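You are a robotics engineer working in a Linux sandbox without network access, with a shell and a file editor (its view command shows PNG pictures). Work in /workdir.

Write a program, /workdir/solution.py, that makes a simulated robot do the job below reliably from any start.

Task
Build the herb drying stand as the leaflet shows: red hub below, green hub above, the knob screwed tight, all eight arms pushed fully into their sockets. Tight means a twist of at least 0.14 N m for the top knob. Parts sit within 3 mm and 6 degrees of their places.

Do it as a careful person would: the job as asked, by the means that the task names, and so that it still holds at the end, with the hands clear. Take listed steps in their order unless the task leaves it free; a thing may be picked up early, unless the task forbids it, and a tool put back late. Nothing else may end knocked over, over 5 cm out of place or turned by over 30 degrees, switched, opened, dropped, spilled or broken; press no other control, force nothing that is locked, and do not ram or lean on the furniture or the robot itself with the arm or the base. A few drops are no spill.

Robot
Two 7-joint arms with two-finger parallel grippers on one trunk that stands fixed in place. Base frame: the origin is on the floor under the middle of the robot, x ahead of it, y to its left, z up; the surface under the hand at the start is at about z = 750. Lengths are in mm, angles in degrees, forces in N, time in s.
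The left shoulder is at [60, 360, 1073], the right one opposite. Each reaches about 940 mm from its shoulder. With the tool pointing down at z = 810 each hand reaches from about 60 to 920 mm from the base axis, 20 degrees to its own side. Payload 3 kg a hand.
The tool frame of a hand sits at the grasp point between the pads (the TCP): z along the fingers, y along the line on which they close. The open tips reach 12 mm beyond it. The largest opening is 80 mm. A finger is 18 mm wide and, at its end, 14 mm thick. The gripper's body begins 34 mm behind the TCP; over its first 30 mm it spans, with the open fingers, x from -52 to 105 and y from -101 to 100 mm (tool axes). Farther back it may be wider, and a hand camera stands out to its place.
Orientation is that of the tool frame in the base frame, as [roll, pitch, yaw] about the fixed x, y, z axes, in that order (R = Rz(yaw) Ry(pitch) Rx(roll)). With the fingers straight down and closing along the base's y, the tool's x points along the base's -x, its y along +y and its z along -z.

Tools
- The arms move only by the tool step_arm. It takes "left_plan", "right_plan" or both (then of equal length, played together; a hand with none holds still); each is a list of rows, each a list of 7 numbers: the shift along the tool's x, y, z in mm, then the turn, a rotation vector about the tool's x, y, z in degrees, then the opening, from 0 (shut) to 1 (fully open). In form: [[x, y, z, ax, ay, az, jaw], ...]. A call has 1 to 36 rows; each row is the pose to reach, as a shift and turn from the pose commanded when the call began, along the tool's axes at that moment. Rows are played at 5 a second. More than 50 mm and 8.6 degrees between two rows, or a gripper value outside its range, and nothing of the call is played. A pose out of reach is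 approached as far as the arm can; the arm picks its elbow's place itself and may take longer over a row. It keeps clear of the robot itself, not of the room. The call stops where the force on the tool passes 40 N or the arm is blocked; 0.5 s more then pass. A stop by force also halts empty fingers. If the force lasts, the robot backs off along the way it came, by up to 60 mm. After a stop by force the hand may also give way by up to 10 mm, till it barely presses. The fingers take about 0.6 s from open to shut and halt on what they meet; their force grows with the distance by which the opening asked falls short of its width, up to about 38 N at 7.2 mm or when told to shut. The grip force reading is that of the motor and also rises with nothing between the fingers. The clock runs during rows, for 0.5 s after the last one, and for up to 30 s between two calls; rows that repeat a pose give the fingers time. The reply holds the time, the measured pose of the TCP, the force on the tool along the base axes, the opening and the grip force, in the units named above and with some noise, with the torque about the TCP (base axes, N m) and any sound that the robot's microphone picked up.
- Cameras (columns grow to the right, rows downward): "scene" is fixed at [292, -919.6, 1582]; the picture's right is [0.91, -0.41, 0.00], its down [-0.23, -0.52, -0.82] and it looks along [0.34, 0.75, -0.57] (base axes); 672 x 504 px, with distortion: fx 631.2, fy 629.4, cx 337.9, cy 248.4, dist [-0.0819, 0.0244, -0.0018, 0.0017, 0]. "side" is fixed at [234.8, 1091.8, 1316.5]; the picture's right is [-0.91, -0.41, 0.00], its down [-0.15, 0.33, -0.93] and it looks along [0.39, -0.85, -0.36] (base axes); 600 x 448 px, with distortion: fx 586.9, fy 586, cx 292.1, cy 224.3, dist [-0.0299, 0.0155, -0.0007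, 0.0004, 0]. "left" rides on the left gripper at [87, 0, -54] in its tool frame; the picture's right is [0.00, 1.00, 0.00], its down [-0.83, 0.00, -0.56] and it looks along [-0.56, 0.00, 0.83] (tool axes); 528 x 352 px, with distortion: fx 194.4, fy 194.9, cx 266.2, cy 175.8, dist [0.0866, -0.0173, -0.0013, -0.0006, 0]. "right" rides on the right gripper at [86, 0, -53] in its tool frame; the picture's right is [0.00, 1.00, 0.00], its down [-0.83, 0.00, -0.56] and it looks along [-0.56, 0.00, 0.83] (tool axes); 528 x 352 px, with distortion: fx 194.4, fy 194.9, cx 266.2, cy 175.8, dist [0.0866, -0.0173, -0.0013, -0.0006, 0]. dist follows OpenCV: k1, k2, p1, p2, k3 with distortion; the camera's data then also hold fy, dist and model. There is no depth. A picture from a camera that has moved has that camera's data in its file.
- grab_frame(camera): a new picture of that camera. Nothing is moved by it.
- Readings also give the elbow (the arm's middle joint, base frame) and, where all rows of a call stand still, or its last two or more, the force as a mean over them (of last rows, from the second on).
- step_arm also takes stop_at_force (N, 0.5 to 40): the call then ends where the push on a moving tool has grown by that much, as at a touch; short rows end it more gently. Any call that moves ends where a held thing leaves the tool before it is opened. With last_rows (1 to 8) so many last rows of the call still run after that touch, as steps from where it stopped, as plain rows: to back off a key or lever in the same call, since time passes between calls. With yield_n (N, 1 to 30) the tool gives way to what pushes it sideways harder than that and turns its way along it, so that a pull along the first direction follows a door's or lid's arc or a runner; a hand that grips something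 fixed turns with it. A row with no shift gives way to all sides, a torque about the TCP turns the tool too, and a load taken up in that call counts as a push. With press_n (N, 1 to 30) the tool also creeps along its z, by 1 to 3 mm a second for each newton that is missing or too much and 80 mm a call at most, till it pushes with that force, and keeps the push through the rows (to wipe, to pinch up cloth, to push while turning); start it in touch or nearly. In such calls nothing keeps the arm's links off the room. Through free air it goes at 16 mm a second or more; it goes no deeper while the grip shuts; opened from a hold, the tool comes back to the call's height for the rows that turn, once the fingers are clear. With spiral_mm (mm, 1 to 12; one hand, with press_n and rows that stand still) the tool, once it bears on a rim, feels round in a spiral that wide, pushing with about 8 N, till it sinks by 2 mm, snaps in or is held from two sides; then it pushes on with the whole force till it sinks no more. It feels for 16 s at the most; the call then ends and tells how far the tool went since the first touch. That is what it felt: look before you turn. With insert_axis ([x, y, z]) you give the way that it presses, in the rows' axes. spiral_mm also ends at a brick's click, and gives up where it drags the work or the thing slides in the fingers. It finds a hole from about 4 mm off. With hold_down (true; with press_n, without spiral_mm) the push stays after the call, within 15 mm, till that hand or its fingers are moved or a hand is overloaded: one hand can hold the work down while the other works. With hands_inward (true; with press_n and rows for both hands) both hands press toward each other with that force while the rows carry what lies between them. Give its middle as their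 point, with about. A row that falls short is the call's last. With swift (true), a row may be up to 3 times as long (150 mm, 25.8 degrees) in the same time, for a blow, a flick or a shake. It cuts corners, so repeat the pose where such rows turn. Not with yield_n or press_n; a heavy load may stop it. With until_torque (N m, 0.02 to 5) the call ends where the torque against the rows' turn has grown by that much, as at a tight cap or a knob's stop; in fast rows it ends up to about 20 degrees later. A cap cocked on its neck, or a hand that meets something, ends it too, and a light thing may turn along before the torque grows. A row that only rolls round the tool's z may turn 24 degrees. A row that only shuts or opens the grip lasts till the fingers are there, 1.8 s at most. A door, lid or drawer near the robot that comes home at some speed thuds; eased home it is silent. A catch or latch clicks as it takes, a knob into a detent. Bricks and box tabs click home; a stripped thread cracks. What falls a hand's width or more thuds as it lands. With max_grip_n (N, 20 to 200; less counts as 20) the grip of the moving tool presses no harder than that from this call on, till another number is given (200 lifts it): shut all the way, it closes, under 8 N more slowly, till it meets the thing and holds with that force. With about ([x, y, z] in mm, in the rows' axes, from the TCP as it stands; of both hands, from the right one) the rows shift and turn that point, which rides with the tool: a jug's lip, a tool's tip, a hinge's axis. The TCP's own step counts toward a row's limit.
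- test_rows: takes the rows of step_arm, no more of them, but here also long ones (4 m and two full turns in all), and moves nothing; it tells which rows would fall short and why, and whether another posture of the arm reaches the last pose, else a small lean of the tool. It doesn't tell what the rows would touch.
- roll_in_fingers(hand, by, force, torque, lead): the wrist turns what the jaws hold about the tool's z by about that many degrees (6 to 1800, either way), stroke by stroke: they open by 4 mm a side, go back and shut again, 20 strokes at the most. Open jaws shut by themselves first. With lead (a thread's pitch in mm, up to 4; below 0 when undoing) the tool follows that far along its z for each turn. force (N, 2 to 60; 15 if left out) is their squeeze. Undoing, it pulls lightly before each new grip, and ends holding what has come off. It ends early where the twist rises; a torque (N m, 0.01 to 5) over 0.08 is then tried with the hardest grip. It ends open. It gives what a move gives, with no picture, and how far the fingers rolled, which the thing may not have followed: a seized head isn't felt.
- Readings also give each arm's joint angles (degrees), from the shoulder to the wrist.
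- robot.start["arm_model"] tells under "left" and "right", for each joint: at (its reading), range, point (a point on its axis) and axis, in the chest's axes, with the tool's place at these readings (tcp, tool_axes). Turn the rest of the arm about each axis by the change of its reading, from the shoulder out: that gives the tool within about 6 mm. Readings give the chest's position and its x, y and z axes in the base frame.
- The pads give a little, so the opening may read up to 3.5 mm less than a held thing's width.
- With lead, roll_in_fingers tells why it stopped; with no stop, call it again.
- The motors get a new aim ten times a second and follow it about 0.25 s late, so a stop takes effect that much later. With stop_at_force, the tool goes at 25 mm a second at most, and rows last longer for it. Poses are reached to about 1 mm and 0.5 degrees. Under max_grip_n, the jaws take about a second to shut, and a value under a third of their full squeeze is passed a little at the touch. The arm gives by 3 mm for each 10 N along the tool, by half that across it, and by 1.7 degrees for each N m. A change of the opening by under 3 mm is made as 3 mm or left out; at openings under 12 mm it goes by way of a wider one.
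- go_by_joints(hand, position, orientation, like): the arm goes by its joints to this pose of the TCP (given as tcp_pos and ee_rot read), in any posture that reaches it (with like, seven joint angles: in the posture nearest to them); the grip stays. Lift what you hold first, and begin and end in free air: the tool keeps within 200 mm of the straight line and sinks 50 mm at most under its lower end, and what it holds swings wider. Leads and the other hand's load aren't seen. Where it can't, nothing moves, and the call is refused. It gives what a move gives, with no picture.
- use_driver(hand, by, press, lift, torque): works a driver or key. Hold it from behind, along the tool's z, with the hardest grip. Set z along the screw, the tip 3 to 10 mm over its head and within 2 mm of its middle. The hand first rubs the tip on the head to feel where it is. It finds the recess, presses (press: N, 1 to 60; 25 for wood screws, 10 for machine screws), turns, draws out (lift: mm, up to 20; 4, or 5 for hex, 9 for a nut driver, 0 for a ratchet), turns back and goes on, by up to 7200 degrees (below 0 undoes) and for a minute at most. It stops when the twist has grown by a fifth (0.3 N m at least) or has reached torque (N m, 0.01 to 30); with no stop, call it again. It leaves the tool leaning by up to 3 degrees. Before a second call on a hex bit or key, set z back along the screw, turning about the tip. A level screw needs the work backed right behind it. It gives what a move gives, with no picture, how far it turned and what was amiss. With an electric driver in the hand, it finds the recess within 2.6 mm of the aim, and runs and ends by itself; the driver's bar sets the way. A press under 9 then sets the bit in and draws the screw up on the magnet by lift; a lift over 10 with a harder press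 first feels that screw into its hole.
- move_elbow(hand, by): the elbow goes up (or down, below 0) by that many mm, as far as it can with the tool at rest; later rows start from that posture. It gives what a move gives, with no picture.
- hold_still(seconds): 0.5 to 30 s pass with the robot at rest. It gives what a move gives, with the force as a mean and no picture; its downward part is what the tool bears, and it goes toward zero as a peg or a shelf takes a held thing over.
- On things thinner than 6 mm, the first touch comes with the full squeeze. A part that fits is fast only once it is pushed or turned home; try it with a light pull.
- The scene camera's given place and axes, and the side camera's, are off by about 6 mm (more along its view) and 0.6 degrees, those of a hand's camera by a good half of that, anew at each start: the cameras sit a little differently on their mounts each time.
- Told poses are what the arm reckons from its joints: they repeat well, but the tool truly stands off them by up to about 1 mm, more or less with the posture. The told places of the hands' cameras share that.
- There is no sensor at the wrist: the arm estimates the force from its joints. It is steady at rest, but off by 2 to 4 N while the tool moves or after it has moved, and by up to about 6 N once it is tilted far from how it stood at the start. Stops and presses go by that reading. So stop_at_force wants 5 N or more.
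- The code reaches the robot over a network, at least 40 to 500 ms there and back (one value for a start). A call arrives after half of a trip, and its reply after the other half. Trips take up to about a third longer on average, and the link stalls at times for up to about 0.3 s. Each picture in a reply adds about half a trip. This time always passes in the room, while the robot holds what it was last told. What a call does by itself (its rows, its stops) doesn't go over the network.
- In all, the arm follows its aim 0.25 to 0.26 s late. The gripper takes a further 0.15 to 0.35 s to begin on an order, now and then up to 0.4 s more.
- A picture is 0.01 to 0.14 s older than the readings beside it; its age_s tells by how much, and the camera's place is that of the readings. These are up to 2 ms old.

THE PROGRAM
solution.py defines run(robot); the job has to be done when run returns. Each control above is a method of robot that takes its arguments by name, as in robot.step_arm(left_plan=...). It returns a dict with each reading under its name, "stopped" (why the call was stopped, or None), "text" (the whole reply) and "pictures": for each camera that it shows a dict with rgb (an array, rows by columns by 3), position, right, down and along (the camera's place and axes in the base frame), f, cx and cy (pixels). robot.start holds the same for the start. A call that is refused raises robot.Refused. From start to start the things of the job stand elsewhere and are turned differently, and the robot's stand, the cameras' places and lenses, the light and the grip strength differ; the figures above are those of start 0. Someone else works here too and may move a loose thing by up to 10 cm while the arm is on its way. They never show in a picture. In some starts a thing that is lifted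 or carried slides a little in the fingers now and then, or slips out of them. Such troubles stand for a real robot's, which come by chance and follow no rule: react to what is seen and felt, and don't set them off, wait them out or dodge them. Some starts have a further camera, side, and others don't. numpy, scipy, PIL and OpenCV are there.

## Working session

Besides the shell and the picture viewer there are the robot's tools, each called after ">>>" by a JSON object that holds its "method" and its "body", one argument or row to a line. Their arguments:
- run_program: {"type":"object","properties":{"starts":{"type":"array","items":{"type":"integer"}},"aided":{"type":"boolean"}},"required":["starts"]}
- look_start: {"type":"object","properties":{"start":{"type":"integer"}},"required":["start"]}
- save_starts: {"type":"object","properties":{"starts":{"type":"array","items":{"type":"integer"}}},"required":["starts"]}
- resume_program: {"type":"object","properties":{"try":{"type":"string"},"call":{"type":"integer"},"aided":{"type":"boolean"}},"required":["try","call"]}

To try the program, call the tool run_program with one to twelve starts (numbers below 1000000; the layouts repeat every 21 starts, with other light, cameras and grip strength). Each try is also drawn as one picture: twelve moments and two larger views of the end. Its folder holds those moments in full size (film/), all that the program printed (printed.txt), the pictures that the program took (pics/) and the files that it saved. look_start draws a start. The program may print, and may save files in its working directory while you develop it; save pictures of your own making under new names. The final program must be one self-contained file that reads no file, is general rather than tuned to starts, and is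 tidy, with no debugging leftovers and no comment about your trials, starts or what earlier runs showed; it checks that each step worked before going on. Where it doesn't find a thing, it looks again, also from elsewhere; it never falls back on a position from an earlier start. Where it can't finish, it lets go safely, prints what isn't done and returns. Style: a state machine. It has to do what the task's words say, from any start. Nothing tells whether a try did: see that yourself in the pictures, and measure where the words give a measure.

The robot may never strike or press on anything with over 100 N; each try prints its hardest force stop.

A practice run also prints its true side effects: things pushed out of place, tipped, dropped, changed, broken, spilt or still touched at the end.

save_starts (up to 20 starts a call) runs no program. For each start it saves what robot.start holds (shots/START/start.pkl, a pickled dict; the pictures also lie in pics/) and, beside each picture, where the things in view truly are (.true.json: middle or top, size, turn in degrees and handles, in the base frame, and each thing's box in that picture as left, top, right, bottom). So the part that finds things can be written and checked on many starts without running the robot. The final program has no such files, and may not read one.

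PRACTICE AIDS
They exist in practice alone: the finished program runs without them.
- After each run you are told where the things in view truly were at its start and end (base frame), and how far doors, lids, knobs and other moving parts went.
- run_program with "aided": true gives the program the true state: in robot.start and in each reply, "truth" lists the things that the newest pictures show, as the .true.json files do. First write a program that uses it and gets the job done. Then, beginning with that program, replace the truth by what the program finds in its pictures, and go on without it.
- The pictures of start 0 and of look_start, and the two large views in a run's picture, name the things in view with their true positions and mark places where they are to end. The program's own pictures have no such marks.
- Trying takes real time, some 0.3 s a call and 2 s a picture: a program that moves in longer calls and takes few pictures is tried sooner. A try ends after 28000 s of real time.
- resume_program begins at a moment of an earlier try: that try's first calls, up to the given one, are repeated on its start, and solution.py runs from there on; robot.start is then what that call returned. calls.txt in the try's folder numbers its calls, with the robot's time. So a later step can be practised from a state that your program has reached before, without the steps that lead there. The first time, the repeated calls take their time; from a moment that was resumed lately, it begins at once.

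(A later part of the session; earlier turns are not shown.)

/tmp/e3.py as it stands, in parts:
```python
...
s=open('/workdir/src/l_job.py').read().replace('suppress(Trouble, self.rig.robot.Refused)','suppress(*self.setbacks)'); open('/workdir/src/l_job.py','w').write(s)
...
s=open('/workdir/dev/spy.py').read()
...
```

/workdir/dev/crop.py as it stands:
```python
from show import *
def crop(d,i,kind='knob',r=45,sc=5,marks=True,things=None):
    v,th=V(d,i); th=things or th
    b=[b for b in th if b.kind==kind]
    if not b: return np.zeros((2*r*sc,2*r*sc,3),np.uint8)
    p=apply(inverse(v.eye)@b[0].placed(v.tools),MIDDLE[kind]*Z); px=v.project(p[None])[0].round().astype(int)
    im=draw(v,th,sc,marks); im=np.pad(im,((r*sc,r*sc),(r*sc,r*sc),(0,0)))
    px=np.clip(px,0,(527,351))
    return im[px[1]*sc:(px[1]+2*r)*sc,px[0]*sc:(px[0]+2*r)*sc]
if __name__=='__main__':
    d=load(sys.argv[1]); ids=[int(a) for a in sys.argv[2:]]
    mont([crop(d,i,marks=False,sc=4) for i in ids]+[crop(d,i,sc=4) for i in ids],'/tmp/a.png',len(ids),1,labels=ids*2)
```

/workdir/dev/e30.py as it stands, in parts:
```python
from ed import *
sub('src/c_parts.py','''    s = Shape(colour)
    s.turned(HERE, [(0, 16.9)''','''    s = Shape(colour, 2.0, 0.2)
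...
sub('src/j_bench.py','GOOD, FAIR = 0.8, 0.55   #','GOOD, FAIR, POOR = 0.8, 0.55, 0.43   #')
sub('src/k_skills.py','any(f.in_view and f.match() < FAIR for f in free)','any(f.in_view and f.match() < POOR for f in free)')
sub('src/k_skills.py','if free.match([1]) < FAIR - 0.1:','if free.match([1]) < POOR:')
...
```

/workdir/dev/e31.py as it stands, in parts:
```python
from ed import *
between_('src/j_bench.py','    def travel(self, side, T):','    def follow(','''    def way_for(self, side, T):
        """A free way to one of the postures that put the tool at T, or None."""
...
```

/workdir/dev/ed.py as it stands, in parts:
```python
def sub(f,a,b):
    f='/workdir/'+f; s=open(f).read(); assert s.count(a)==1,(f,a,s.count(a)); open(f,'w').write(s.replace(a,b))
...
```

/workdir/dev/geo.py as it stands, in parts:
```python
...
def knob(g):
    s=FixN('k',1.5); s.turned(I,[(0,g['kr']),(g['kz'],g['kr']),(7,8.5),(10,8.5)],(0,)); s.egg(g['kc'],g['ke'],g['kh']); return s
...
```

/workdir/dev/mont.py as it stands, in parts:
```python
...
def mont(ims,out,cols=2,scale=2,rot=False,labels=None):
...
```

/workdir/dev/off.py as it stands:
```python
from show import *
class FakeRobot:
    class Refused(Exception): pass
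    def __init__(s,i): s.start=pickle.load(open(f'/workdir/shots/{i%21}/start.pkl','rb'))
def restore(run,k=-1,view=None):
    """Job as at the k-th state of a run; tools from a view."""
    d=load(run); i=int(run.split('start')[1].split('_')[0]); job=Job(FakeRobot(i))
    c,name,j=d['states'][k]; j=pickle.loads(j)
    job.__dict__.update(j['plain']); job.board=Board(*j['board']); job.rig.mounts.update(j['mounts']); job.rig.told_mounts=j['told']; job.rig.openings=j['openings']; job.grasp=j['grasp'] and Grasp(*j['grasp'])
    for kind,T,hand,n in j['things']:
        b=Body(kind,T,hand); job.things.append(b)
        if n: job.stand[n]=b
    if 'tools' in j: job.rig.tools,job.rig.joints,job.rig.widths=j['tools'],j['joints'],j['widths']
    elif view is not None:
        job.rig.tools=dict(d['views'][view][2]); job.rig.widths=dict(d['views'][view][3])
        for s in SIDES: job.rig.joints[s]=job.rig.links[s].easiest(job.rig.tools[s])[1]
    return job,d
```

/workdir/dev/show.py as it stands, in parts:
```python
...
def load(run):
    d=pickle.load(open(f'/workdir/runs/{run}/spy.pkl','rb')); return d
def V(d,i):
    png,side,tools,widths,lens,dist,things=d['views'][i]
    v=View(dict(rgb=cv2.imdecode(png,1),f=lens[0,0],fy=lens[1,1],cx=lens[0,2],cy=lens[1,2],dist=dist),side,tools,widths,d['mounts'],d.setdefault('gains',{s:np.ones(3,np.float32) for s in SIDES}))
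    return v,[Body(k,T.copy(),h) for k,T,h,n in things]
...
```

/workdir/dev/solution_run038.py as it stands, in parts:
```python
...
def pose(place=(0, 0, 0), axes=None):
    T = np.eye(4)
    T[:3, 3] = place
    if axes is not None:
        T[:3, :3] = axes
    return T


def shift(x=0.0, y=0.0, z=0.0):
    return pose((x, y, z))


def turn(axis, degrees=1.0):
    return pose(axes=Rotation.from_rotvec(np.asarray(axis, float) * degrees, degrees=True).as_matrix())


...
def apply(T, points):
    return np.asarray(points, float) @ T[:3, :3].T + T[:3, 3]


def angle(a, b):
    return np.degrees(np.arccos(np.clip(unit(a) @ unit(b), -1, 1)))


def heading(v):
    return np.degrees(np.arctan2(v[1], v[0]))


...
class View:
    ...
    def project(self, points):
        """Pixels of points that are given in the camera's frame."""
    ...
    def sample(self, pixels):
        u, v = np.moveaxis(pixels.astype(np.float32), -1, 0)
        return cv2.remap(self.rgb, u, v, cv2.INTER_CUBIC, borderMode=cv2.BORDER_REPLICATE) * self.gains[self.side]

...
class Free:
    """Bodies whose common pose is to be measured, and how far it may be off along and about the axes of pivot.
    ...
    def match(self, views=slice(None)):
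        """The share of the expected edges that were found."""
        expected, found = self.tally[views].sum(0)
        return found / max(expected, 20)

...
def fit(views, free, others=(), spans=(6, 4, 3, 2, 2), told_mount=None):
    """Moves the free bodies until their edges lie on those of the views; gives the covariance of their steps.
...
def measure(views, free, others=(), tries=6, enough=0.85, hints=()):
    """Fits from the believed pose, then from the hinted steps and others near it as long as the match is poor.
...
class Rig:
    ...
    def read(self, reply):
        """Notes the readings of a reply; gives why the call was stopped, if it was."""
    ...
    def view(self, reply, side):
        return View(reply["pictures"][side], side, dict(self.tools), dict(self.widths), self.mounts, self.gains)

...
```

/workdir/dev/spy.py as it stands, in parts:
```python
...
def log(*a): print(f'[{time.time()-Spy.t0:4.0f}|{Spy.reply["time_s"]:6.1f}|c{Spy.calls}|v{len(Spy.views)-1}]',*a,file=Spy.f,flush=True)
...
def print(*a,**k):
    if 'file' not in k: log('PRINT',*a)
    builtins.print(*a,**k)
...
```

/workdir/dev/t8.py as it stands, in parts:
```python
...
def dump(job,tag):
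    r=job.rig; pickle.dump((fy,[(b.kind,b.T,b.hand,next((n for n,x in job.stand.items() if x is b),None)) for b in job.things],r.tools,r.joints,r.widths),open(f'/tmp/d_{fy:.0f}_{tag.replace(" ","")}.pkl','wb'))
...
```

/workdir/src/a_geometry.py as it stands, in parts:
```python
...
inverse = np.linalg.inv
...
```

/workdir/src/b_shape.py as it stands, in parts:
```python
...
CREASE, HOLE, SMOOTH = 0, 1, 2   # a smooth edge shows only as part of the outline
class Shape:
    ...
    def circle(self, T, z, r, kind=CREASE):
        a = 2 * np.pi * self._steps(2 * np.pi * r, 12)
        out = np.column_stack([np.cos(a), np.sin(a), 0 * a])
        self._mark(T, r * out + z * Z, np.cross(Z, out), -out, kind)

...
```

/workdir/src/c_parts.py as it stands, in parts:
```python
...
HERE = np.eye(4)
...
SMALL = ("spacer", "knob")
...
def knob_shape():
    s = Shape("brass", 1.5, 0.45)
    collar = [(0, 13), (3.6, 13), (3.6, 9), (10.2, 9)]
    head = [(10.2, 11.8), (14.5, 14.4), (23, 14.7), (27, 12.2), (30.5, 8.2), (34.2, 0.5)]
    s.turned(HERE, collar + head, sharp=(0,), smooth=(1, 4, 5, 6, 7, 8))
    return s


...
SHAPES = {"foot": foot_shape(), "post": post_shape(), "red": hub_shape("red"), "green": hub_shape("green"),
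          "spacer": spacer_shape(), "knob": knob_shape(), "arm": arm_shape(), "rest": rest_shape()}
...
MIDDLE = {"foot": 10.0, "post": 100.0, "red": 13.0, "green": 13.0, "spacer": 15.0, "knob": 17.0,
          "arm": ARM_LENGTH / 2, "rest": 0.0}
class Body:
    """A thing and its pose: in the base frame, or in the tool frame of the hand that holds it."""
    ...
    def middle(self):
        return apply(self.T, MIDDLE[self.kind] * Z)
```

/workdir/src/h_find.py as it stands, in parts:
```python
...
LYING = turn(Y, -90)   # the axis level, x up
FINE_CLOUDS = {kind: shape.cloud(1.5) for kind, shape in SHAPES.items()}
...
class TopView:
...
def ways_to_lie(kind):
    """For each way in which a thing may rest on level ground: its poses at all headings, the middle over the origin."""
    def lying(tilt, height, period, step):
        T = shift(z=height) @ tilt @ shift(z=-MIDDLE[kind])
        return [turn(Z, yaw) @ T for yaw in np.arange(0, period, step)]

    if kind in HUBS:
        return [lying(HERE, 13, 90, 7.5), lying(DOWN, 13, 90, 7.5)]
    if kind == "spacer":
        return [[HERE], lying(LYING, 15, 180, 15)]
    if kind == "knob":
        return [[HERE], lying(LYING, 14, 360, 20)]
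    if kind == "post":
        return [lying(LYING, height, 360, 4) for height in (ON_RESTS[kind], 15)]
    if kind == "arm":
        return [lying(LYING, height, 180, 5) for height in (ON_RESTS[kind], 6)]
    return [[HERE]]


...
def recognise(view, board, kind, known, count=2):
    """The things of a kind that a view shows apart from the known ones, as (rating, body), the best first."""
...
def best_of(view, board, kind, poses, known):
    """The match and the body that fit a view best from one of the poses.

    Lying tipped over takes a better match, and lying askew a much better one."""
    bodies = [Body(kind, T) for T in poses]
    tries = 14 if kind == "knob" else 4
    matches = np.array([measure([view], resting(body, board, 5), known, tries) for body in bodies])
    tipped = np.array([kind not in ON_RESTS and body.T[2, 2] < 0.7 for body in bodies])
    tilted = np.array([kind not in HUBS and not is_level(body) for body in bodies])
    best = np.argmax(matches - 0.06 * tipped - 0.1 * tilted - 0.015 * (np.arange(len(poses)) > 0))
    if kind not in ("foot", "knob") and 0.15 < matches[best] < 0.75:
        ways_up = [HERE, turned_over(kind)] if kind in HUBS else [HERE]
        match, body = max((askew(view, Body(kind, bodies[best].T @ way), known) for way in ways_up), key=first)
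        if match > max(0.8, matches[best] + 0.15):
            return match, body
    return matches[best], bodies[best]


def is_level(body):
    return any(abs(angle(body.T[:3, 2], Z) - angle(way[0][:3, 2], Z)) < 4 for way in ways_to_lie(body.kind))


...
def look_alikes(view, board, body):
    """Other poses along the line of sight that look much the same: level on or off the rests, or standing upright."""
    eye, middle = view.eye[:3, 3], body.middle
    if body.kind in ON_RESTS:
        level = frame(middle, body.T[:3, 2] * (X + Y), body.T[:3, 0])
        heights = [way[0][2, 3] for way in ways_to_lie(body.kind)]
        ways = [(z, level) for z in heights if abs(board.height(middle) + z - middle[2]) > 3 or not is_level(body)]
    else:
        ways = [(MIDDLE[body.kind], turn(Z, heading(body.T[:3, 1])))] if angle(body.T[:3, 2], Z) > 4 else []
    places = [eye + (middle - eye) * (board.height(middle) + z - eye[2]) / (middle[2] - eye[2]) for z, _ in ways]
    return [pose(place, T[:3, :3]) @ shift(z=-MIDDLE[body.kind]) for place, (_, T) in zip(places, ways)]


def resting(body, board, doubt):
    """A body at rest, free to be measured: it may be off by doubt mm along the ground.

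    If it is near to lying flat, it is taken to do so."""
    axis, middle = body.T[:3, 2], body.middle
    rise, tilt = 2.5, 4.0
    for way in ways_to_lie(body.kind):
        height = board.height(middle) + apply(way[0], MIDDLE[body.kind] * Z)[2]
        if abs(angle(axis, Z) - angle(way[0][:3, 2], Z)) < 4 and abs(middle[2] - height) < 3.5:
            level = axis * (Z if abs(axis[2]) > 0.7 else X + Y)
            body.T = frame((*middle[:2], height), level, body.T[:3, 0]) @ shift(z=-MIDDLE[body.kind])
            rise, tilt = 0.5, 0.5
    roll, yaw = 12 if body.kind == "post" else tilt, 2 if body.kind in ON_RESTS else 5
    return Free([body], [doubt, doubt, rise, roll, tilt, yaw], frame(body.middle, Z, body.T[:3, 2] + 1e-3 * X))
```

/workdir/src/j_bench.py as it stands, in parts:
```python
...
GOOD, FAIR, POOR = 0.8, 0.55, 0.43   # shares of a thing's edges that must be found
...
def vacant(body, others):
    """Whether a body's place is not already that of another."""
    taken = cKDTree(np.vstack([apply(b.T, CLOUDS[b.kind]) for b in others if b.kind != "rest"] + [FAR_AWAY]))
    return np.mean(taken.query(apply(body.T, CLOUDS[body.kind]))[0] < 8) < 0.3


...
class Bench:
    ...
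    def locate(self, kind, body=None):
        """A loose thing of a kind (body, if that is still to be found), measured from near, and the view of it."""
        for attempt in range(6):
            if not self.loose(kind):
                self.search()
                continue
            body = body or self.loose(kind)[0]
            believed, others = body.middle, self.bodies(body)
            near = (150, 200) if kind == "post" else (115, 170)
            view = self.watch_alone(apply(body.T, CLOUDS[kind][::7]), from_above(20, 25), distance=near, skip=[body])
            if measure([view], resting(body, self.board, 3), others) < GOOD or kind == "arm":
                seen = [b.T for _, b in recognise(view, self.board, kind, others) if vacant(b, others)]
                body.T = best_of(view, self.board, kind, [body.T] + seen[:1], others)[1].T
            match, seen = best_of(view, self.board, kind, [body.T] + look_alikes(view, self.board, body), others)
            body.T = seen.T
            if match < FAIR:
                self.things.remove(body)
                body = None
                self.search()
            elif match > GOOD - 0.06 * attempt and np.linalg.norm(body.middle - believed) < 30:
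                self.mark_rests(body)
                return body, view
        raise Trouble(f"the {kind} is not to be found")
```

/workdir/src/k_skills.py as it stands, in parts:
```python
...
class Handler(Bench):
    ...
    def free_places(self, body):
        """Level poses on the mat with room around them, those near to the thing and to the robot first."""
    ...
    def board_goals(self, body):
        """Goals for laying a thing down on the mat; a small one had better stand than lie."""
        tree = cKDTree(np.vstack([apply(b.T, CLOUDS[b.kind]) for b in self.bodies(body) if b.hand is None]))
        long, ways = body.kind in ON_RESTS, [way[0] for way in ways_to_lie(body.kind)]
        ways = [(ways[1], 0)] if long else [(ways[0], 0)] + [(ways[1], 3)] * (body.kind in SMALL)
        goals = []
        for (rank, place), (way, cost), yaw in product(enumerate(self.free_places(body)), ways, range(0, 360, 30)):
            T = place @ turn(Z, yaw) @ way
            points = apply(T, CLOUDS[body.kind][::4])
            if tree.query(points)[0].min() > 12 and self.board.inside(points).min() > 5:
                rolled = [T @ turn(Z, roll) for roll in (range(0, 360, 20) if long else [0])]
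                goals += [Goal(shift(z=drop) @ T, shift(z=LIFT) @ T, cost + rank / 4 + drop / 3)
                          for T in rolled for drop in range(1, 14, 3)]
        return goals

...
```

View /tmp/a.png

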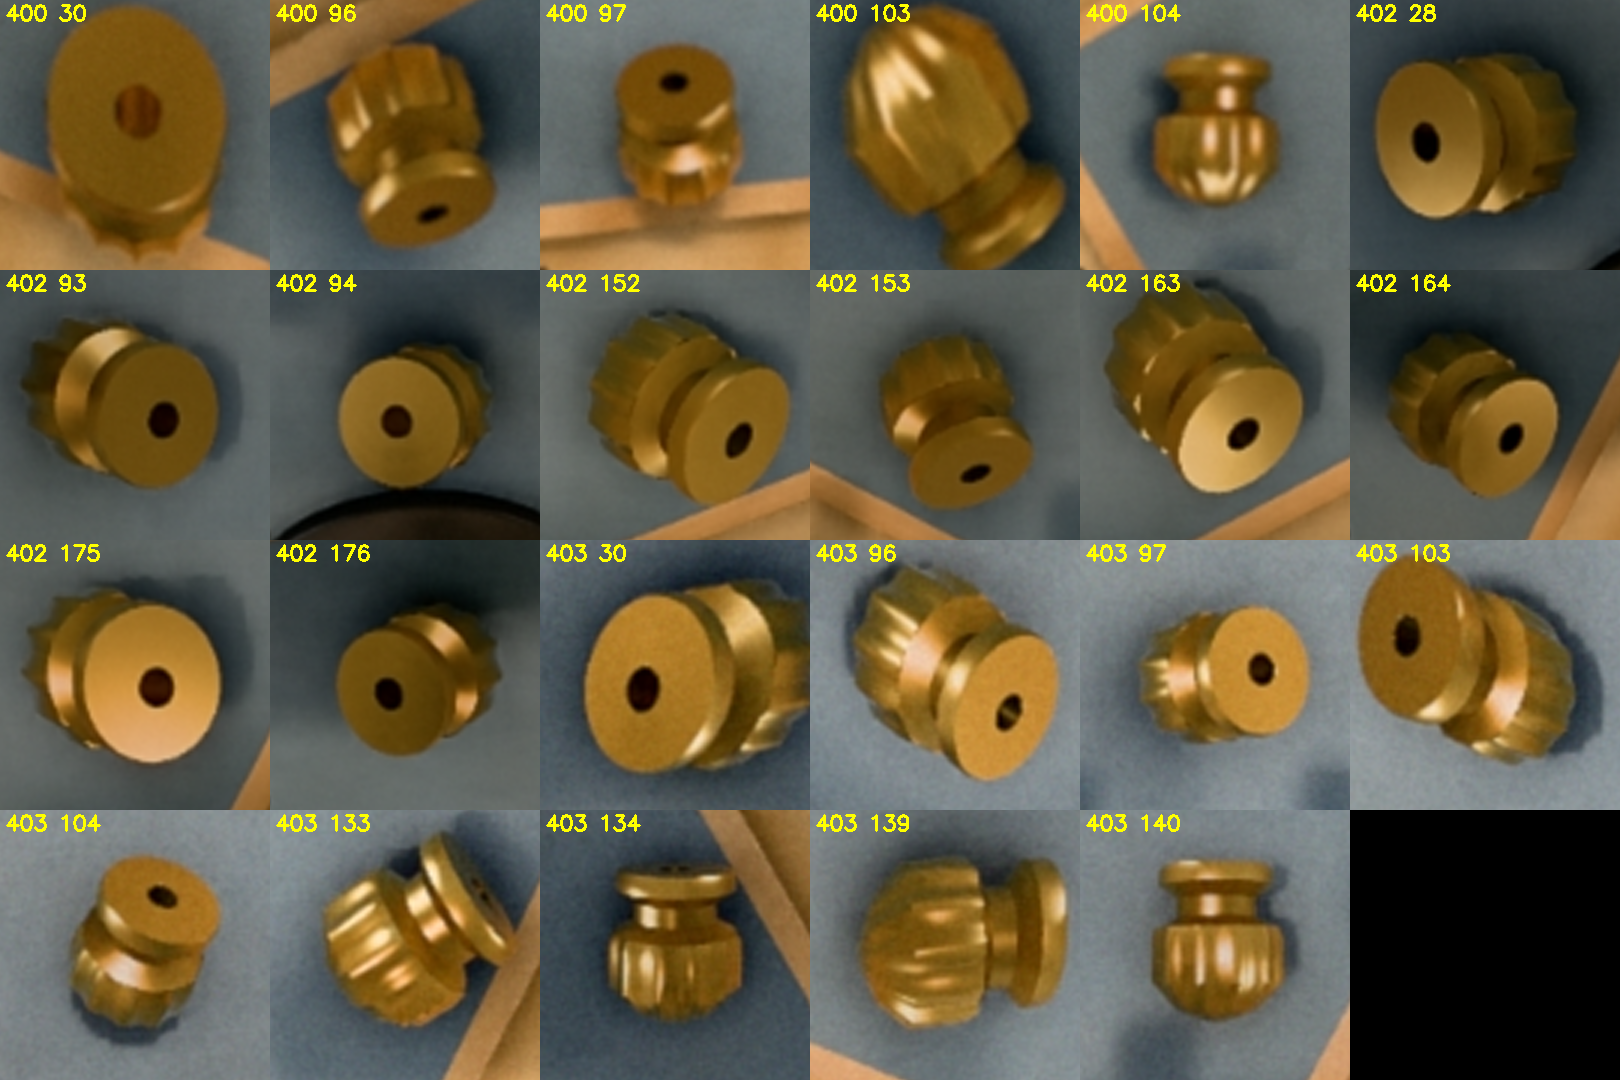

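```bash
cd /workdir/dev; cat ../src/b_shape.py; cat > t52.py <<'E'
from off import *
from crop import crop
import show
sh=knob_shape(); sh.circle(HERE,0,3.0,HOLE); SHAPES['knob']=sh
items=[('043_start401',(27,28)),('043_start401',(90,91,92)),('043_start400',(30,96,97)),('043_start402',(28,93,94)),('043_start402',(152,153)),('043_start402',(163,164)),('043_start402',(175,176)),('043_start403',(30,96,97)),('043_start403',(103,104)),('043_start403',(133,134)),('043_start400',(103,104))]
ims=[];lab=[];out={}
for run,ids in items:
    d=load(run); job,_=restore(run,-1)
    vs=[V(d,i)[0] for i in ids]; th=V(d,ids[-1])[1]; k=[b for b in th if b.kind=='knob'][0]; others=[b for b in th if b is not k and not b.hand]
    best=None
    for tilt in (90,135):
      for yaw in range(0,360,30):
        b=Body('knob',pose((*k.middle[:2],job.board.top+16))@turn(Z,yaw)@turn(Y,tilt)@shift(z=-17))
        f=Free([b],(5,5,5,15,15,0.1)); fit(vs,[f],others,(10,8,6,4,3,2,2))
        if best is None or f.match()>best[0]: best=f.match(),b
    m,b=best; print(run,ids,round(m,2),b.middle,'h',round(b.middle[2]-job.board.top,1),'tilt',round(angle(b.T[:3,2],Z),1),'head',round(heading(b.T[:3,2])),'low',round(apply(b.T,FINE_CLOUDS['knob'])[:,2].min()-job.board.top,1))
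    out[run,ids]=b.T
    for i in ids[-2:]: ims.append(crop(d,i,sc=3,things=[b])); lab.append(f'{run[-3:]} {i}')
mont(ims,'/tmp/a.png',6,1,labels=lab); pickle.dump(out,open('/tmp/knobs.pkl','wb'))
E
time OMP_NUM_THREADS=1 python3 t52.py
```

```text
# ----------------------------------------------------------------------------
# Shapes: solids that hide things, and the edges that they show in a picture
# ----------------------------------------------------------------------------

CREASE, HOLE, SMOOTH = 0, 1, 2   # a smooth edge shows only as part of the outline


class Shape:
    def __init__(self, colour, spacing=2.0, roughness=0.0):
        self.colour = colour
        self.spacing = spacing           # of the edge points
        self.roughness = roughness       # how far the real outline strays from this one
        self.marks = np.zeros((0, 10))   # point, tangent, way into the hole, kind
        self.rings = np.zeros((0, 8))    # centre, axis, radius, slope
        self.cones = np.zeros((0, 9))    # base, axis, length, radius, slope
        self.boxes = np.zeros((0, 15))   # centre, three axes, half sizes

    def _steps(self, length, least=1):
        n = max(least, int(round(length / self.spacing)))
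        return (np.arange(n) + 0.5) / n

    def _mark(self, T, points, tangents, inward, kind):
        R = T[:3, :3].T
        rows = np.column_stack([apply(T, points), tangents @ R, inward @ R, np.full(len(points), kind)])
        self.marks = np.vstack([self.marks, rows])

    def line(self, T, a, b, kind=CREASE, inward=Z):
        a, b = np.asarray(a, float), np.asarray(b, float)
        spacing = 0.5 if kind == HOLE else 1.0
        s = 0.08 + 0.84 * self._steps(np.linalg.norm(b - a) / spacing, 2)[:, None]
        self._mark(T, a + s * (b - a), np.tile(unit(b - a), (len(s), 1)), np.tile(inward, (len(s), 1)), kind)

    def circle(self, T, z, r, kind=CREASE):
        a = 2 * np.pi * self._steps(2 * np.pi * r, 12)
        out = np.column_stack([np.cos(a), np.sin(a), 0 * a])
        self._mark(T, r * out + z * Z, np.cross(Z, out), -out, kind)

    def square_hole(self, T, z, half):
        for k in range(4):
            self.line(T @ turn(Z, 90 * k), (half, -half, z), (half, half, z), HOLE, -X)

    def turned(self, T, profile, sharp=(), smooth=(), outline=True):
        """A solid of revolution about T's z from (z, radius) pairs; sharp and smooth list those that show as rims."""
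        for (z0, r0), (z1, r1) in zip(profile, profile[1:]):
            if z1 - z0 < 1e-6:
                continue
            slope = (r1 - r0) / (z1 - z0)
            self.cones = np.vstack([self.cones, np.r_[apply(T, z0 * Z), T[:3, 2], z1 - z0, r0, slope]])
            for s in self._steps(z1 - z0) if outline else ():
                ring = np.r_[apply(T, (z0 + s * (z1 - z0)) * Z), T[:3, 2], r0 + s * (r1 - r0), slope]
                self.rings = np.vstack([self.rings, ring])
        for k in sharp:
            self.circle(T, *profile[k])
        for k in smooth:
            self.circle(T, *profile[k], SMOOTH)

    def block(self, T, low, high, edges=True):
        low, high = np.asarray(low, float), np.asarray(high, float)
        self.boxes = np.vstack([self.boxes, np.r_[apply(T, (low + high) / 2), T[:3, :3].T.ravel(), (high - low) / 2]])
        for k in range(3) if edges else ():
            for u in (low, high):
                for v in (low, high):
                    a = low.copy()
                    a[(k + 1) % 3], a[(k + 2) % 3] = u[(k + 1) % 3], v[(k + 2) % 3]
                    b = a.copy()
                    b[k] = high[k]
                    self.line(T, a, b)

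    def edges(self, eye):
        """Edge points as seen from eye (own frame): rows like marks, and which of them exist."""
        centre, axis, r, slope = self.rings[:, :3], self.rings[:, 3:6], self.rings[:, 6:7], self.rings[:, 7:]
        d = centre - eye
        along = np.sum(d * axis, 1, keepdims=True)
        across = d - along * axis
        cos = (slope * along - r) / np.maximum(np.linalg.norm(across, axis=1, keepdims=True), 1e-6)
        real = np.abs(cos[:, 0]) < 0.98
        cos = np.clip(cos, -1, 1)
        rows = [self.marks]
        for sign in (1, -1):
            out = cos * unit(across) + sign * np.sqrt(1 - cos ** 2) * np.cross(axis, unit(across))
            rows.append(np.column_stack([centre + r * out, unit(axis + slope * out), -out, 0 * r]))
        return np.vstack(rows), np.r_[np.ones(len(self.marks), bool), real, real]

    def hit(self, eye, rays, reach, grow=0.0):
        """Which of the unit rays from eye meet the shape within reach, the shape grown by some mm."""
        found = np.zeros(len(rays), bool)
        reach = np.broadcast_to(reach, len(rays))[:, None]
        if len(self.cones):
            axis, length, radius, slope = self.cones[:, 3:6], *self.cones[:, 6:].T
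            e = eye - self.cones[:, :3]
            z0 = np.sum(e * axis, 1)
            dz = rays @ axis.T
            dz = np.where(np.abs(dz) < 1e-9, 1e-9, dz)
            ta, tb = (-grow - z0) / dz, (length + grow - z0) / dz
            t0, t1 = np.maximum(np.minimum(ta, tb), 0), np.minimum(np.maximum(ta, tb), reach)
            r0 = radius + grow * np.hypot(1, slope) + slope * z0
            a = 1 - dz ** 2 * (1 + slope ** 2)
            b = rays @ e.T - z0 * dz - r0 * slope * dz
            c = np.sum(e * e, 1) - z0 ** 2 - r0 ** 2
            mid = np.minimum(np.maximum(-b / np.where(np.abs(a) < 1e-9, 1e-9, a), t0), t1)
            inside = np.min([(a * t + 2 * b) * t + c for t in (t0, t1, mid)], axis=0) < 0
            found |= np.any(inside & (t0 < t1) & (length + 2 * grow > 0), 1)
        for box in self.boxes:
            axes, half = box[3:12].reshape(3, 3), box[12:] + grow
            e, d = axes @ (eye - box[:3]), rays @ axes.T
            d = np.where(np.abs(d) < 1e-9, 1e-9, d)
            ta, tb = (-half - e) / d, (half - e) / d
            found |= np.maximum(np.minimum(ta, tb).max(1), 0) < np.minimum(np.maximum(ta, tb).min(1), reach[:, 0])
        return found

    def cloud(self, spacing=6.0):
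        """Points all over the surface."""
        def spread(low, high):
            return np.linspace(low, high, int(np.ceil((high - low) / spacing)) + 1)
        points = []
        for cone in self.cones:
            length, radius, slope = cone[6:]
            T = frame(cone[:3], cone[3:6], X + 0.37 * Y + 0.11 * Z)
            for z in spread(0, length * np.hypot(1, slope)) / np.hypot(1, slope):
                r = radius + slope * z
                a = spread(0, 2 * np.pi * r)[1:] / r
                points.append(apply(T, np.column_stack([r * np.cos(a), r * np.sin(a), z + 0 * a])))
        for box in self.boxes:
            grid = np.stack(np.meshgrid(*[spread(-h, h) for h in box[12:]]), -1).reshape(-1, 3)
            skin = grid[np.any(np.abs(grid) > box[12:] - 1e-6, 1)]
            points.append(box[:3] + skin @ box[3:12].reshape(3, 3))
        return np.vstack(points)
043_start401 (27, 28) 0.94 [ 653.65 -418.73  770.84] h 11.8 tilt 141.2 head 30 low -3.8
043_start401 (90, 91, 92) 0.95 [ 637.4  -424.94  772.01] h 13.0 tilt 141.5 head 0 low -2.7
043_start400 (30, 96, 97) 0.91 [ 751.09 -449.14  772.94] h 13.9 tilt 138.7 head -90 low -1.6
043_start402 (28, 93, 94) 0.95 [ 702.33 -192.76  772.87] h 13.9 tilt 141.2 head 92 low -1.8
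043_start402 (152, 153) 0.98 [631.03 -18.97 774.62] h 15.6 tilt 139.9 head 58 low 0.0
043_start402 (163, 164) 0.96 [633.56 -13.87 774.82] h 15.8 tilt 140.1 head 31 low 0.2
043_start402 (175, 176) 0.91 [631.79 -13.63 772.76] h 13.8 tilt 141.0 head 36 low -1.9
043_start403 (30, 96, 97) 0.93 [ 815.35 -180.14  771.92] h 12.9 tilt 140.6 head -149 low -2.7
043_start403 (103, 104) 0.95 [ 817.87 -175.66  773.49] h 14.5 tilt 139.3 head -120 low -1.1
043_start403 (133, 134) 0.87 [ 618.3  -182.6   769.72] h 10.7 tilt 81.4 head 58 low -4.7
043_start400 (103, 104) 0.89 [ 637.17 -429.79  773.62] h 14.6 tilt 86.4 head -33 low 0.1
real	0m35.950s
user	0m35.493s
sys	0m0.432s
```

View /tmp/a.png

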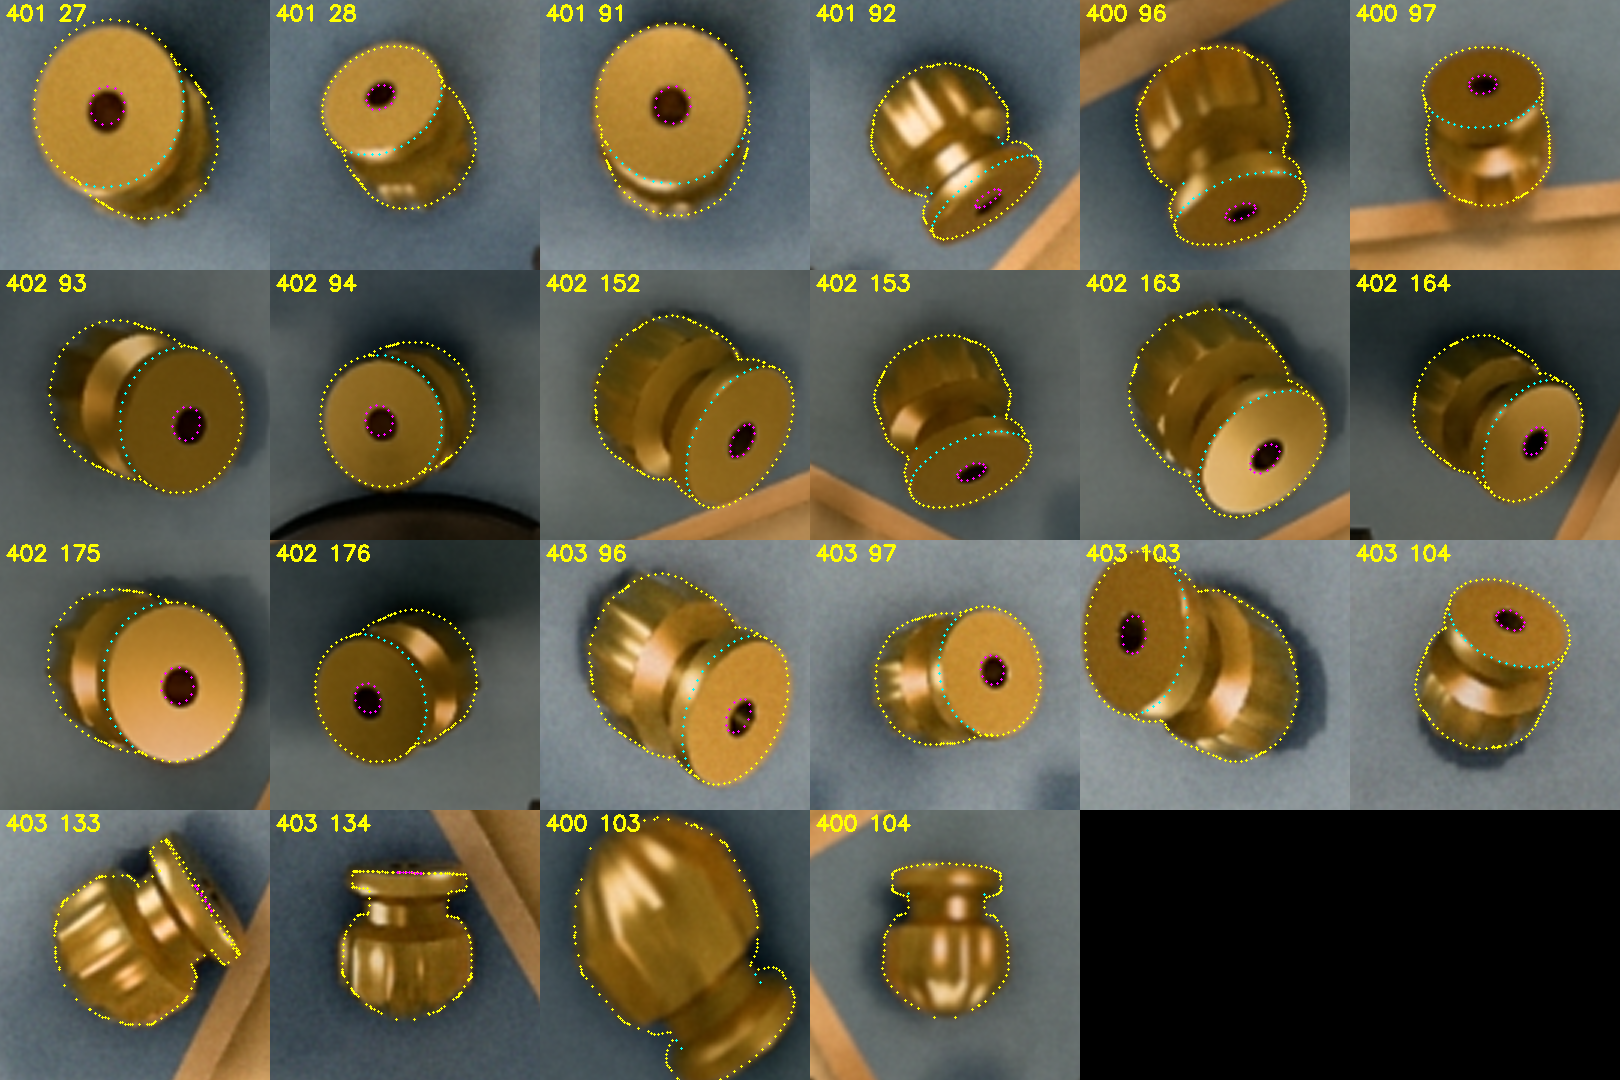

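```bash
cd /workdir; cp -r src src_bak_043; cat dev/ed.py; sed -n 1,83p src/a_geometry.py | grep -n -A6 -E "def (unit|heading|angle|frame)"; cat > /tmp/e1.py <<'E'
import sys; sys.path.insert(0,'/workdir/dev')
from ed import *
sub('src/c_parts.py','''smooth=(1, 4, 5, 6, 7, 8))
''','''smooth=(1, 4, 5, 6, 7, 8))
    s.circle(HERE, 0, 2.9, HOLE)
''')
sub('src/h_find.py','''        return [[HERE], lying(LYING, 14, 360, 20)]
''','''        return [[HERE], lying(turn(Y, -86), 14, 360, 20), lying(turn(Y, -140), 15, 360, 20)]   # its head is heavy
''')
sub('src/h_find.py','''    Lying tipped over takes a better match, and lying askew a much better one."""''','''    Lying tipped over takes a better match, unless the underside shows; lying askew takes a much better one."""''')
sub('src/h_find.py','''    best = np.argmax(matches - 0.06 * tipped - 0.1 * tilted - 0.015 * (np.arange(len(poses)) > 0))
''','''    proven = np.array([kind == "knob" and shows_hole(view, body) for body in bodies])
    best = np.argmax(matches + 0.25 * proven - 0.06 * tipped - 0.1 * tilted - 0.015 * (np.arange(len(poses)) > 0))
''')
sub('src/h_find.py','''def is_level(body):''','''def shows_hole(view, knob):
    """Whether the dark hole in a knob's underside is seen where its pose would have it."""
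    T = inverse(view.eye) @ knob.T
    ring = np.array([turn(Z, bearing)[:3, 0] for bearing in range(0, 360, 30)])
    inside, around = view.sample(np.array([view.project(apply(T, r * ring)) for r in (1.3, 7.5)]))[..., 1]
    return angle(T[:3, 2], T[:3, 3]) < 75 and np.median(inside) < 0.7 * around.min()


def is_level(body):''')
sub('src/h_find.py','''    for way in ways_to_lie(body.kind):
        height = board.height(middle) + apply(way[0], MIDDLE[body.kind] * Z)[2]
        if abs(angle(axis, Z) - angle(way[0][:3, 2], Z)) < 4 and abs(middle[2] - height) < 3.5:
            level = axis * (Z if abs(axis[2]) > 0.7 else X + Y)
''','''    for way, *_ in ways_to_lie(body.kind):
        height = board.height(middle) + apply(way, MIDDLE[body.kind] * Z)[2]
        if abs(angle(axis, Z) - angle(way[:3, 2], Z)) < 4 and abs(middle[2] - height) < 3.5:
            level = (turn(Z, heading(axis) - heading(way[:3, 2])) @ way)[:3, 2]
''')
sub('src/j_bench.py','''< GOOD or kind == "arm":''','''< GOOD or kind in ("arm", "knob"):''')
sub('src/k_skills.py','''        """Goals for laying a thing down on the mat; a small one had better stand than lie."""''','''        """Goals for laying a thing down on the mat; a small one had better stand, else lie with its top to the robot."""''')
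sub('src/k_skills.py','''        ways = [(ways[1], 0)] if long else [(ways[0], 0)] + [(ways[1], 3)] * (body.kind in SMALL)
''','''        ways = list(zip(ways, (0, 1.5, 6))) if body.kind in SMALL else [(ways[long], 0)]
''')
sub('src/k_skills.py','''        for (rank, place), (way, cost), yaw in product(enumerate(self.free_places(body)), ways, range(0, 360, 30)):
            T = place @ turn(Z, yaw) @ way
''','''        for (rank, place), (way, flaw), yaw in product(enumerate(self.free_places(body)), ways, range(0, 360, 30)):
            T = place @ turn(Z, yaw) @ way
            cost = flaw * (3 + T[0, 2]) + rank / 4
''')
sub('src/k_skills.py','''cost + rank / 4 + drop / 3)''','''cost + drop / 3)''')
E
python3 /tmp/e1.py; diff -r src src_bak_043
```

```text
def sub(f,a,b):
    f='/workdir/'+f; s=open(f).read(); assert s.count(a)==1,(f,a,s.count(a)); open(f,'w').write(s.replace(a,b))
def between_(f,a,b,new):
    """replace from the start of a up to the start of b (or the end)"""
    f='/workdir/'+f; s=open(f).read(); assert s.count(a)==1,(f,a,s.count(a)); i=s.index(a); j=len(s) if b is None else s.index(b,i+1); open(f,'w').write(s[:i]+new+s[j:])
31:def unit(v):
32-    v = np.asarray(v, float)
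33-    return v / np.maximum(np.linalg.norm(v, axis=-1, keepdims=True), 1e-12)
34-
35-
36-def pose(place=(0, 0, 0), axes=None):
37-    T = np.eye(4)
--
67:def angle(a, b):
68-    return np.degrees(np.arccos(np.clip(unit(a) @ unit(b), -1, 1)))
69-
70-
71:def heading(v):
72-    return np.degrees(np.arctan2(v[1], v[0]))
73-
74-
75-def wrap(degrees, period=360.0):
76-    return (degrees + period / 2) % period - period / 2
77-
--
79:def frame(place, z, x):
80-    """The pose whose z axis is z and whose x axis is as near to x as can be."""
81-    z = unit(z)
82-    y = unit(np.cross(z, x))
83-    return pose(place, np.column_stack([np.cross(y, z), y, z]))
diff -r src/c_parts.py src_bak_043/c_parts.py
63d62
<     s.circle(HERE, 0, 2.9, HOLE)
diff -r src/h_find.py src_bak_043/h_find.py
98c98
<         return [[HERE], lying(turn(Y, -86), 14, 360, 20), lying(turn(Y, -140), 15, 360, 20)]   # its head is heavy
---
>         return [[HERE], lying(LYING, 14, 360, 20)]
167c167
<     Lying tipped over takes a better match, unless the underside shows; lying askew takes a much better one."""
---
>     Lying tipped over takes a better match, and lying askew a much better one."""
173,174c173
<     proven = np.array([kind == "knob" and shows_hole(view, body) for body in bodies])
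<     best = np.argmax(matches + 0.25 * proven - 0.06 * tipped - 0.1 * tilted - 0.015 * (np.arange(len(poses)) > 0))
---
>     best = np.argmax(matches - 0.06 * tipped - 0.1 * tilted - 0.015 * (np.arange(len(poses)) > 0))
183,190d181
< def shows_hole(view, knob):
<     """Whether the dark hole in a knob's underside is seen where its pose would have it."""
<     T = inverse(view.eye) @ knob.T
<     ring = np.array([turn(Z, bearing)[:3, 0] for bearing in range(0, 360, 30)])
<     inside, around = view.sample(np.array([view.project(apply(T, r * ring)) for r in (1.3, 7.5)]))[..., 1]
<     return angle(T[:3, 2], T[:3, 3]) < 75 and np.median(inside) < 0.7 * around.min()
< 
< 
229,232c220,223
<     for way, *_ in ways_to_lie(body.kind):
<         height = board.height(middle) + apply(way, MIDDLE[body.kind] * Z)[2]
<         if abs(angle(axis, Z) - angle(way[:3, 2], Z)) < 4 and abs(middle[2] - height) < 3.5:
<             level = (turn(Z, heading(axis) - heading(way[:3, 2])) @ way)[:3, 2]
---
>     for way in ways_to_lie(body.kind):
>         height = board.height(middle) + apply(way[0], MIDDLE[body.kind] * Z)[2]
>         if abs(angle(axis, Z) - angle(way[0][:3, 2], Z)) < 4 and abs(middle[2] - height) < 3.5:
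>             level = axis * (Z if abs(axis[2]) > 0.7 else X + Y)
diff -r src/j_bench.py src_bak_043/j_bench.py
235c235
<             if measure([view], resting(body, self.board, 3), others) < GOOD or kind in ("arm", "knob"):
---
>             if measure([view], resting(body, self.board, 3), others) < GOOD or kind == "arm":
diff -r src/k_skills.py src_bak_043/k_skills.py
172c172
<         """Goals for laying a thing down on the mat; a small one had better stand, else lie with its top to the robot."""
---
>         """Goals for laying a thing down on the mat; a small one had better stand than lie."""
175c175
<         ways = list(zip(ways, (0, 1.5, 6))) if body.kind in SMALL else [(ways[long], 0)]
---
>         ways = [(ways[1], 0)] if long else [(ways[0], 0)] + [(ways[1], 3)] * (body.kind in SMALL)
177c177
<         for (rank, place), (way, flaw), yaw in product(enumerate(self.free_places(body)), ways, range(0, 360, 30)):
---
>         for (rank, place), (way, cost), yaw in product(enumerate(self.free_places(body)), ways, range(0, 360, 30)):
179d178
<             cost = flaw * (3 + T[0, 2]) + rank / 4
183c182
<                 goals += [Goal(shift(z=drop) @ T, shift(z=LIFT) @ T, cost + drop / 3)
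---
>                 goals += [Goal(shift(z=drop) @ T, shift(z=LIFT) @ T, cost + rank / 4 + drop / 3)
```

```bash
cd /workdir/dev; cat > t53.py <<'E'
from off import *
import re,glob,time,os
def step(job,v,th,Tb):
    body=Body('knob',Tb); others=[b for b in th if b.kind!='knob']; board=job.board
    m0=measure([v],resting(body,board,3),others)
    seen=[b.T for _,b in recognise(v,board,'knob',others) if vacant(b,others)]
    body.T=best_of(v,board,'knob',[body.T]+seen[:1],others)[1].T
    m,s=best_of(v,board,'knob',[body.T]+look_alikes(v,board,body),others)
    return m0,m,s
if sys.argv[1]=='tipped':
    items=[('043_start401',(27,90,91,92)),('043_start400',(30,96,97,103)),('043_start402',(28,93,94,152,163,175)),('043_start403',(30,96,103,133,139))]
else:
    items=[]
    for r in sorted(glob.glob('/workdir/runs/04[13]_start4[2-6]*')+glob.glob('/workdir/runs/037_*'))[int(sys.argv[2])::2]:
        if not os.path.exists(r+'/log.txt'): continue
        ids=[int(m) for m in re.findall(r'v(\d+)\]   located knob',open(r+'/log.txt').read())]
        items.append((os.path.basename(r),ids[:1]))
for run,ids in items:
    job,d=restore(run,-1)
    for i in ids:
        v,th=V(d,i); k=[b for b in th if b.kind=='knob'][0]; t=time.time()
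        m0,m,s=step(job,v,th,pose((*k.middle[:2],job.board.top)))
        print(run,i,f'{m0:.2f} {m:.2f} tilt {angle(s.T[:3,2],Z):.0f} head {heading(s.T[:3,2]):.0f}',s.middle,shows_hole(v,s),f'{time.time()-t:.0f}s',flush=True)
E
export OMP_NUM_THREADS=1; (timeout 560 python3 t53.py tipped > /tmp/o1.txt 2>&1 &) ; timeout 560 python3 t53.py up 0 > /tmp/o2.txt 2>&1; sleep 5; cat /tmp/o1.txt /tmp/o2.txt
```

```text
043_start401 27 0.76 0.95 tilt 140 head 29 [ 654.28 -418.64  773.5 ] True 3s
043_start401 90 0.39 0.86 tilt 140 head 124 [ 632.25 -422.74  773.79] False 3s
043_start401 91 0.85 0.94 tilt 140 head 0 [ 637.78 -425.47  773.53] True 2s
043_start401 92 0.57 0.95 tilt 140 head -0 [ 637.92 -425.52  774.09] True 4s
043_start400 30 0.80 0.84 tilt 140 head -93 [ 750.97 -448.48  773.69] True 6s
043_start400 96 0.67 0.93 tilt 140 head -90 [ 750.73 -449.3   774.11] True 5s
043_start400 97 0.70 0.85 tilt 140 head 90 [ 751.45 -443.59  773.9 ] False 4s
043_start400 103 0.74 0.88 tilt 86 head -32 [ 636.88 -429.76  773.1 ] False 3s
037_start210 74 0.90 0.91 tilt 0 head -134 [660.31 -68.94 775.89] False 2s
037_start214 86 0.93 0.93 tilt 0 head -110 [ 733.02 -147.95  776.01] False 2s
037_start216 77 0.96 0.96 tilt 0 head 85 [ 682.07 -139.27  775.91] False 2s
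037_start220 74 0.98 0.98 tilt 0 head -30 [ 648.33 -120.67  775.8 ] False 2s
037_start222 77 0.91 0.92 tilt 0 head -22 [ 636.7  -118.31  775.92] False 1s
037_start229 79 0.91 0.91 tilt 0 head -11 [687.19 -85.89 775.88] False 2s
041_start424 78 0.96 0.96 tilt 0 head -39 [ 732.83 -148.5   775.89] False 1s
041_start427 16 0.91 0.90 tilt 0 head 113 [907.95  85.02 767.08] False 4s
041_start430 82 0.88 0.88 tilt 0 head -152 [ 649.95 -120.68  775.85] False 2s
041_start437 78 0.94 0.94 tilt 0 head -153 [ 684.2  -118.96  775.8 ] False 2s
043_start450 85 0.95 0.95 tilt 0 head -31 [ 691.3  -141.63  775.85] False 2s
043_start455 85 0.91 0.92 tilt 0 head -27 [ 750.15 -102.22  775.75] False 3s
043_start459 80 0.96 0.96 tilt 0 head -80 [ 667.22 -116.72  775.89] False 2s
```

```bash
cd /workdir; cat /tmp/o1.txt | tail -12; cat > /tmp/e1.py <<'E'
import sys; sys.path.insert(0,'/workdir/dev')
from ed import *
sub('src/h_find.py','''look much the same: level on or off the rests, or standing upright."""''','''look much the same: on or off the rests, upright, or tipped otherwise."""''')
sub('src/h_find.py','''if angle(body.T[:3, 2], Z) > 4 else []
''','''if angle(body.T[:3, 2], Z) > 4 else []
    if body.kind == "knob":
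        ways += [(apply(T, MIDDLE["knob"] * Z)[2], T) for way in ways_to_lie("knob")[1:] for T in way[::2]]
''')
sub('src/j_bench.py','''kind in ("arm", "knob"):''','''kind == "arm":''')
sub('dev/t53.py','''    seen=[b.T for _,b in recognise(v,board,'knob',others) if vacant(b,others)]
    body.T=best_of(v,board,'knob',[body.T]+seen[:1],others)[1].T
''','''    if m0<GOOD:
        seen=[b.T for _,b in recognise(v,board,'knob',others) if vacant(b,others)]
        body.T=best_of(v,board,'knob',[body.T]+seen[:1],others)[1].T
''')
E
python3 /tmp/e1.py; cd dev; export OMP_NUM_THREADS=1; (timeout 560 python3 t53.py up 1 > /tmp/o2.txt 2>&1 &) ; timeout 560 python3 t53.py tipped > /tmp/o1.txt 2>&1; sleep 5; cat /tmp/o1.txt /tmp/o2.txt
```

```text
043_start401 27 0.76 0.95 tilt 140 head 29 [ 654.28 -418.64  773.5 ] True 3s
043_start401 90 0.39 0.86 tilt 140 head 124 [ 632.25 -422.74  773.79] False 3s
043_start401 91 0.85 0.94 tilt 140 head 0 [ 637.78 -425.47  773.53] True 2s
043_start401 92 0.57 0.95 tilt 140 head -0 [ 637.92 -425.52  774.09] True 4s
043_start400 30 0.80 0.84 tilt 140 head -93 [ 750.97 -448.48  773.69] True 6s
043_start400 96 0.67 0.93 tilt 140 head -90 [ 750.73 -449.3   774.11] True 5s
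043_start400 97 0.70 0.85 tilt 140 head 90 [ 751.45 -443.59  773.9 ] False 4s
043_start400 103 0.74 0.88 tilt 86 head -32 [ 636.88 -429.76  773.1 ] False 3s
043_start402 28 0.54 0.85 tilt 140 head -36 [ 704.75 -198.08  774.19] False 6s
043_start402 93 0.75 0.93 tilt 140 head 90 [ 702.19 -193.16  773.88] True 5s
043_start402 94 0.66 0.98 tilt 140 head 88 [ 703.28 -191.04  773.62] True 4s
043_start401 27 0.76 0.95 tilt 140 head 29 [ 654.28 -418.64  773.5 ] True 38s
043_start401 90 0.39 0.96 tilt 140 head -2 [ 637.38 -425.34  773.62] True 31s
043_start401 91 0.85 0.93 tilt 140 head -2 [ 637.67 -425.86  773.58] True 11s
043_start401 92 0.57 0.95 tilt 140 head -0 [ 637.92 -425.52  774.09] True 28s
043_start400 30 0.80 0.84 tilt 140 head -93 [ 750.97 -448.48  773.69] True 26s
043_start400 96 0.67 0.93 tilt 140 head -90 [ 750.73 -449.3   774.11] True 45s
043_start400 97 0.70 0.94 tilt 140 head -90 [ 751.42 -449.53  773.87] True 24s
043_start400 103 0.74 0.88 tilt 86 head -32 [ 636.88 -429.76  773.1 ] False 23s
043_start402 28 0.54 0.97 tilt 140 head 94 [ 702.06 -193.03  773.99] True 32s
043_start402 93 0.75 0.93 tilt 140 head 90 [ 702.19 -193.16  773.88] True 23s
043_start402 94 0.66 0.98 tilt 140 head 88 [ 703.28 -191.04  773.62] True 21s
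043_start402 152 0.68 0.99 tilt 140 head 56 [631.19 -18.83 774.1 ] True 30s
043_start402 163 0.68 0.93 tilt 140 head 31 [633.74 -14.31 774.06] True 30s
043_start402 175 0.60 0.84 tilt 140 head 36 [631.22 -13.61 773.7 ] True 34s
043_start403 30 0.75 0.91 tilt 140 head -148 [ 814.55 -180.08  773.67] True 30s
043_start403 96 0.55 0.91 tilt 140 head -151 [ 815.22 -179.51  773.91] True 32s
043_start403 103 0.63 0.95 tilt 140 head -120 [ 818.18 -175.55  773.98] True 26s
043_start403 133 0.63 0.84 tilt 86 head 59 [ 617.99 -183.63  772.69] False 32s
043_start403 139 0.58 0.85 tilt 86 head 120 [ 633.39 -149.37  772.98] False 36s
037_start211 85 0.93 0.93 tilt 0 head -119 [ 829.52 -209.85  775.8 ] False 17s
037_start215 80 0.92 0.92 tilt 0 head 5 [ 679.1  -286.44  775.96] False 17s
037_start218 79 0.99 0.99 tilt 0 head 179 [662.8  -90.   775.83] False 18s
037_start221 80 1.00 1.00 tilt 0 head 174 [ 720.27 -274.26  775.89] False 15s
037_start223 75 0.95 0.94 tilt 0 head -132 [ 718.79 -148.97  776.04] False 11s
037_start26 89 0.94 0.94 tilt 0 head 178 [ 680.35 -286.41  775.95] False 12s
041_start426 84 0.96 0.96 tilt 0 head 84 [ 681.61 -138.52  775.92] False 12s
041_start428 88 0.87 0.87 tilt 0 head 4 [662.19 -90.09 775.82] False 13s
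041_start435 111 0.95 0.95 tilt 0 head 92 [ 690.65 -231.29  775.85] False 13s
041_start439 79 0.96 0.96 tilt 0 head 93 [686.8  -84.52 775.83] False 10s
043_start452 79 0.94 0.93 tilt 0 head -29 [ 719.73 -274.7   775.78] False 13s
043_start457 75 0.90 0.89 tilt 0 head 89 [680.9  -62.31 775.72] False 13s
043_start461 78 0.93 0.93 tilt 0 head 86 [ 640.18 -111.58  775.85] False 11s
```

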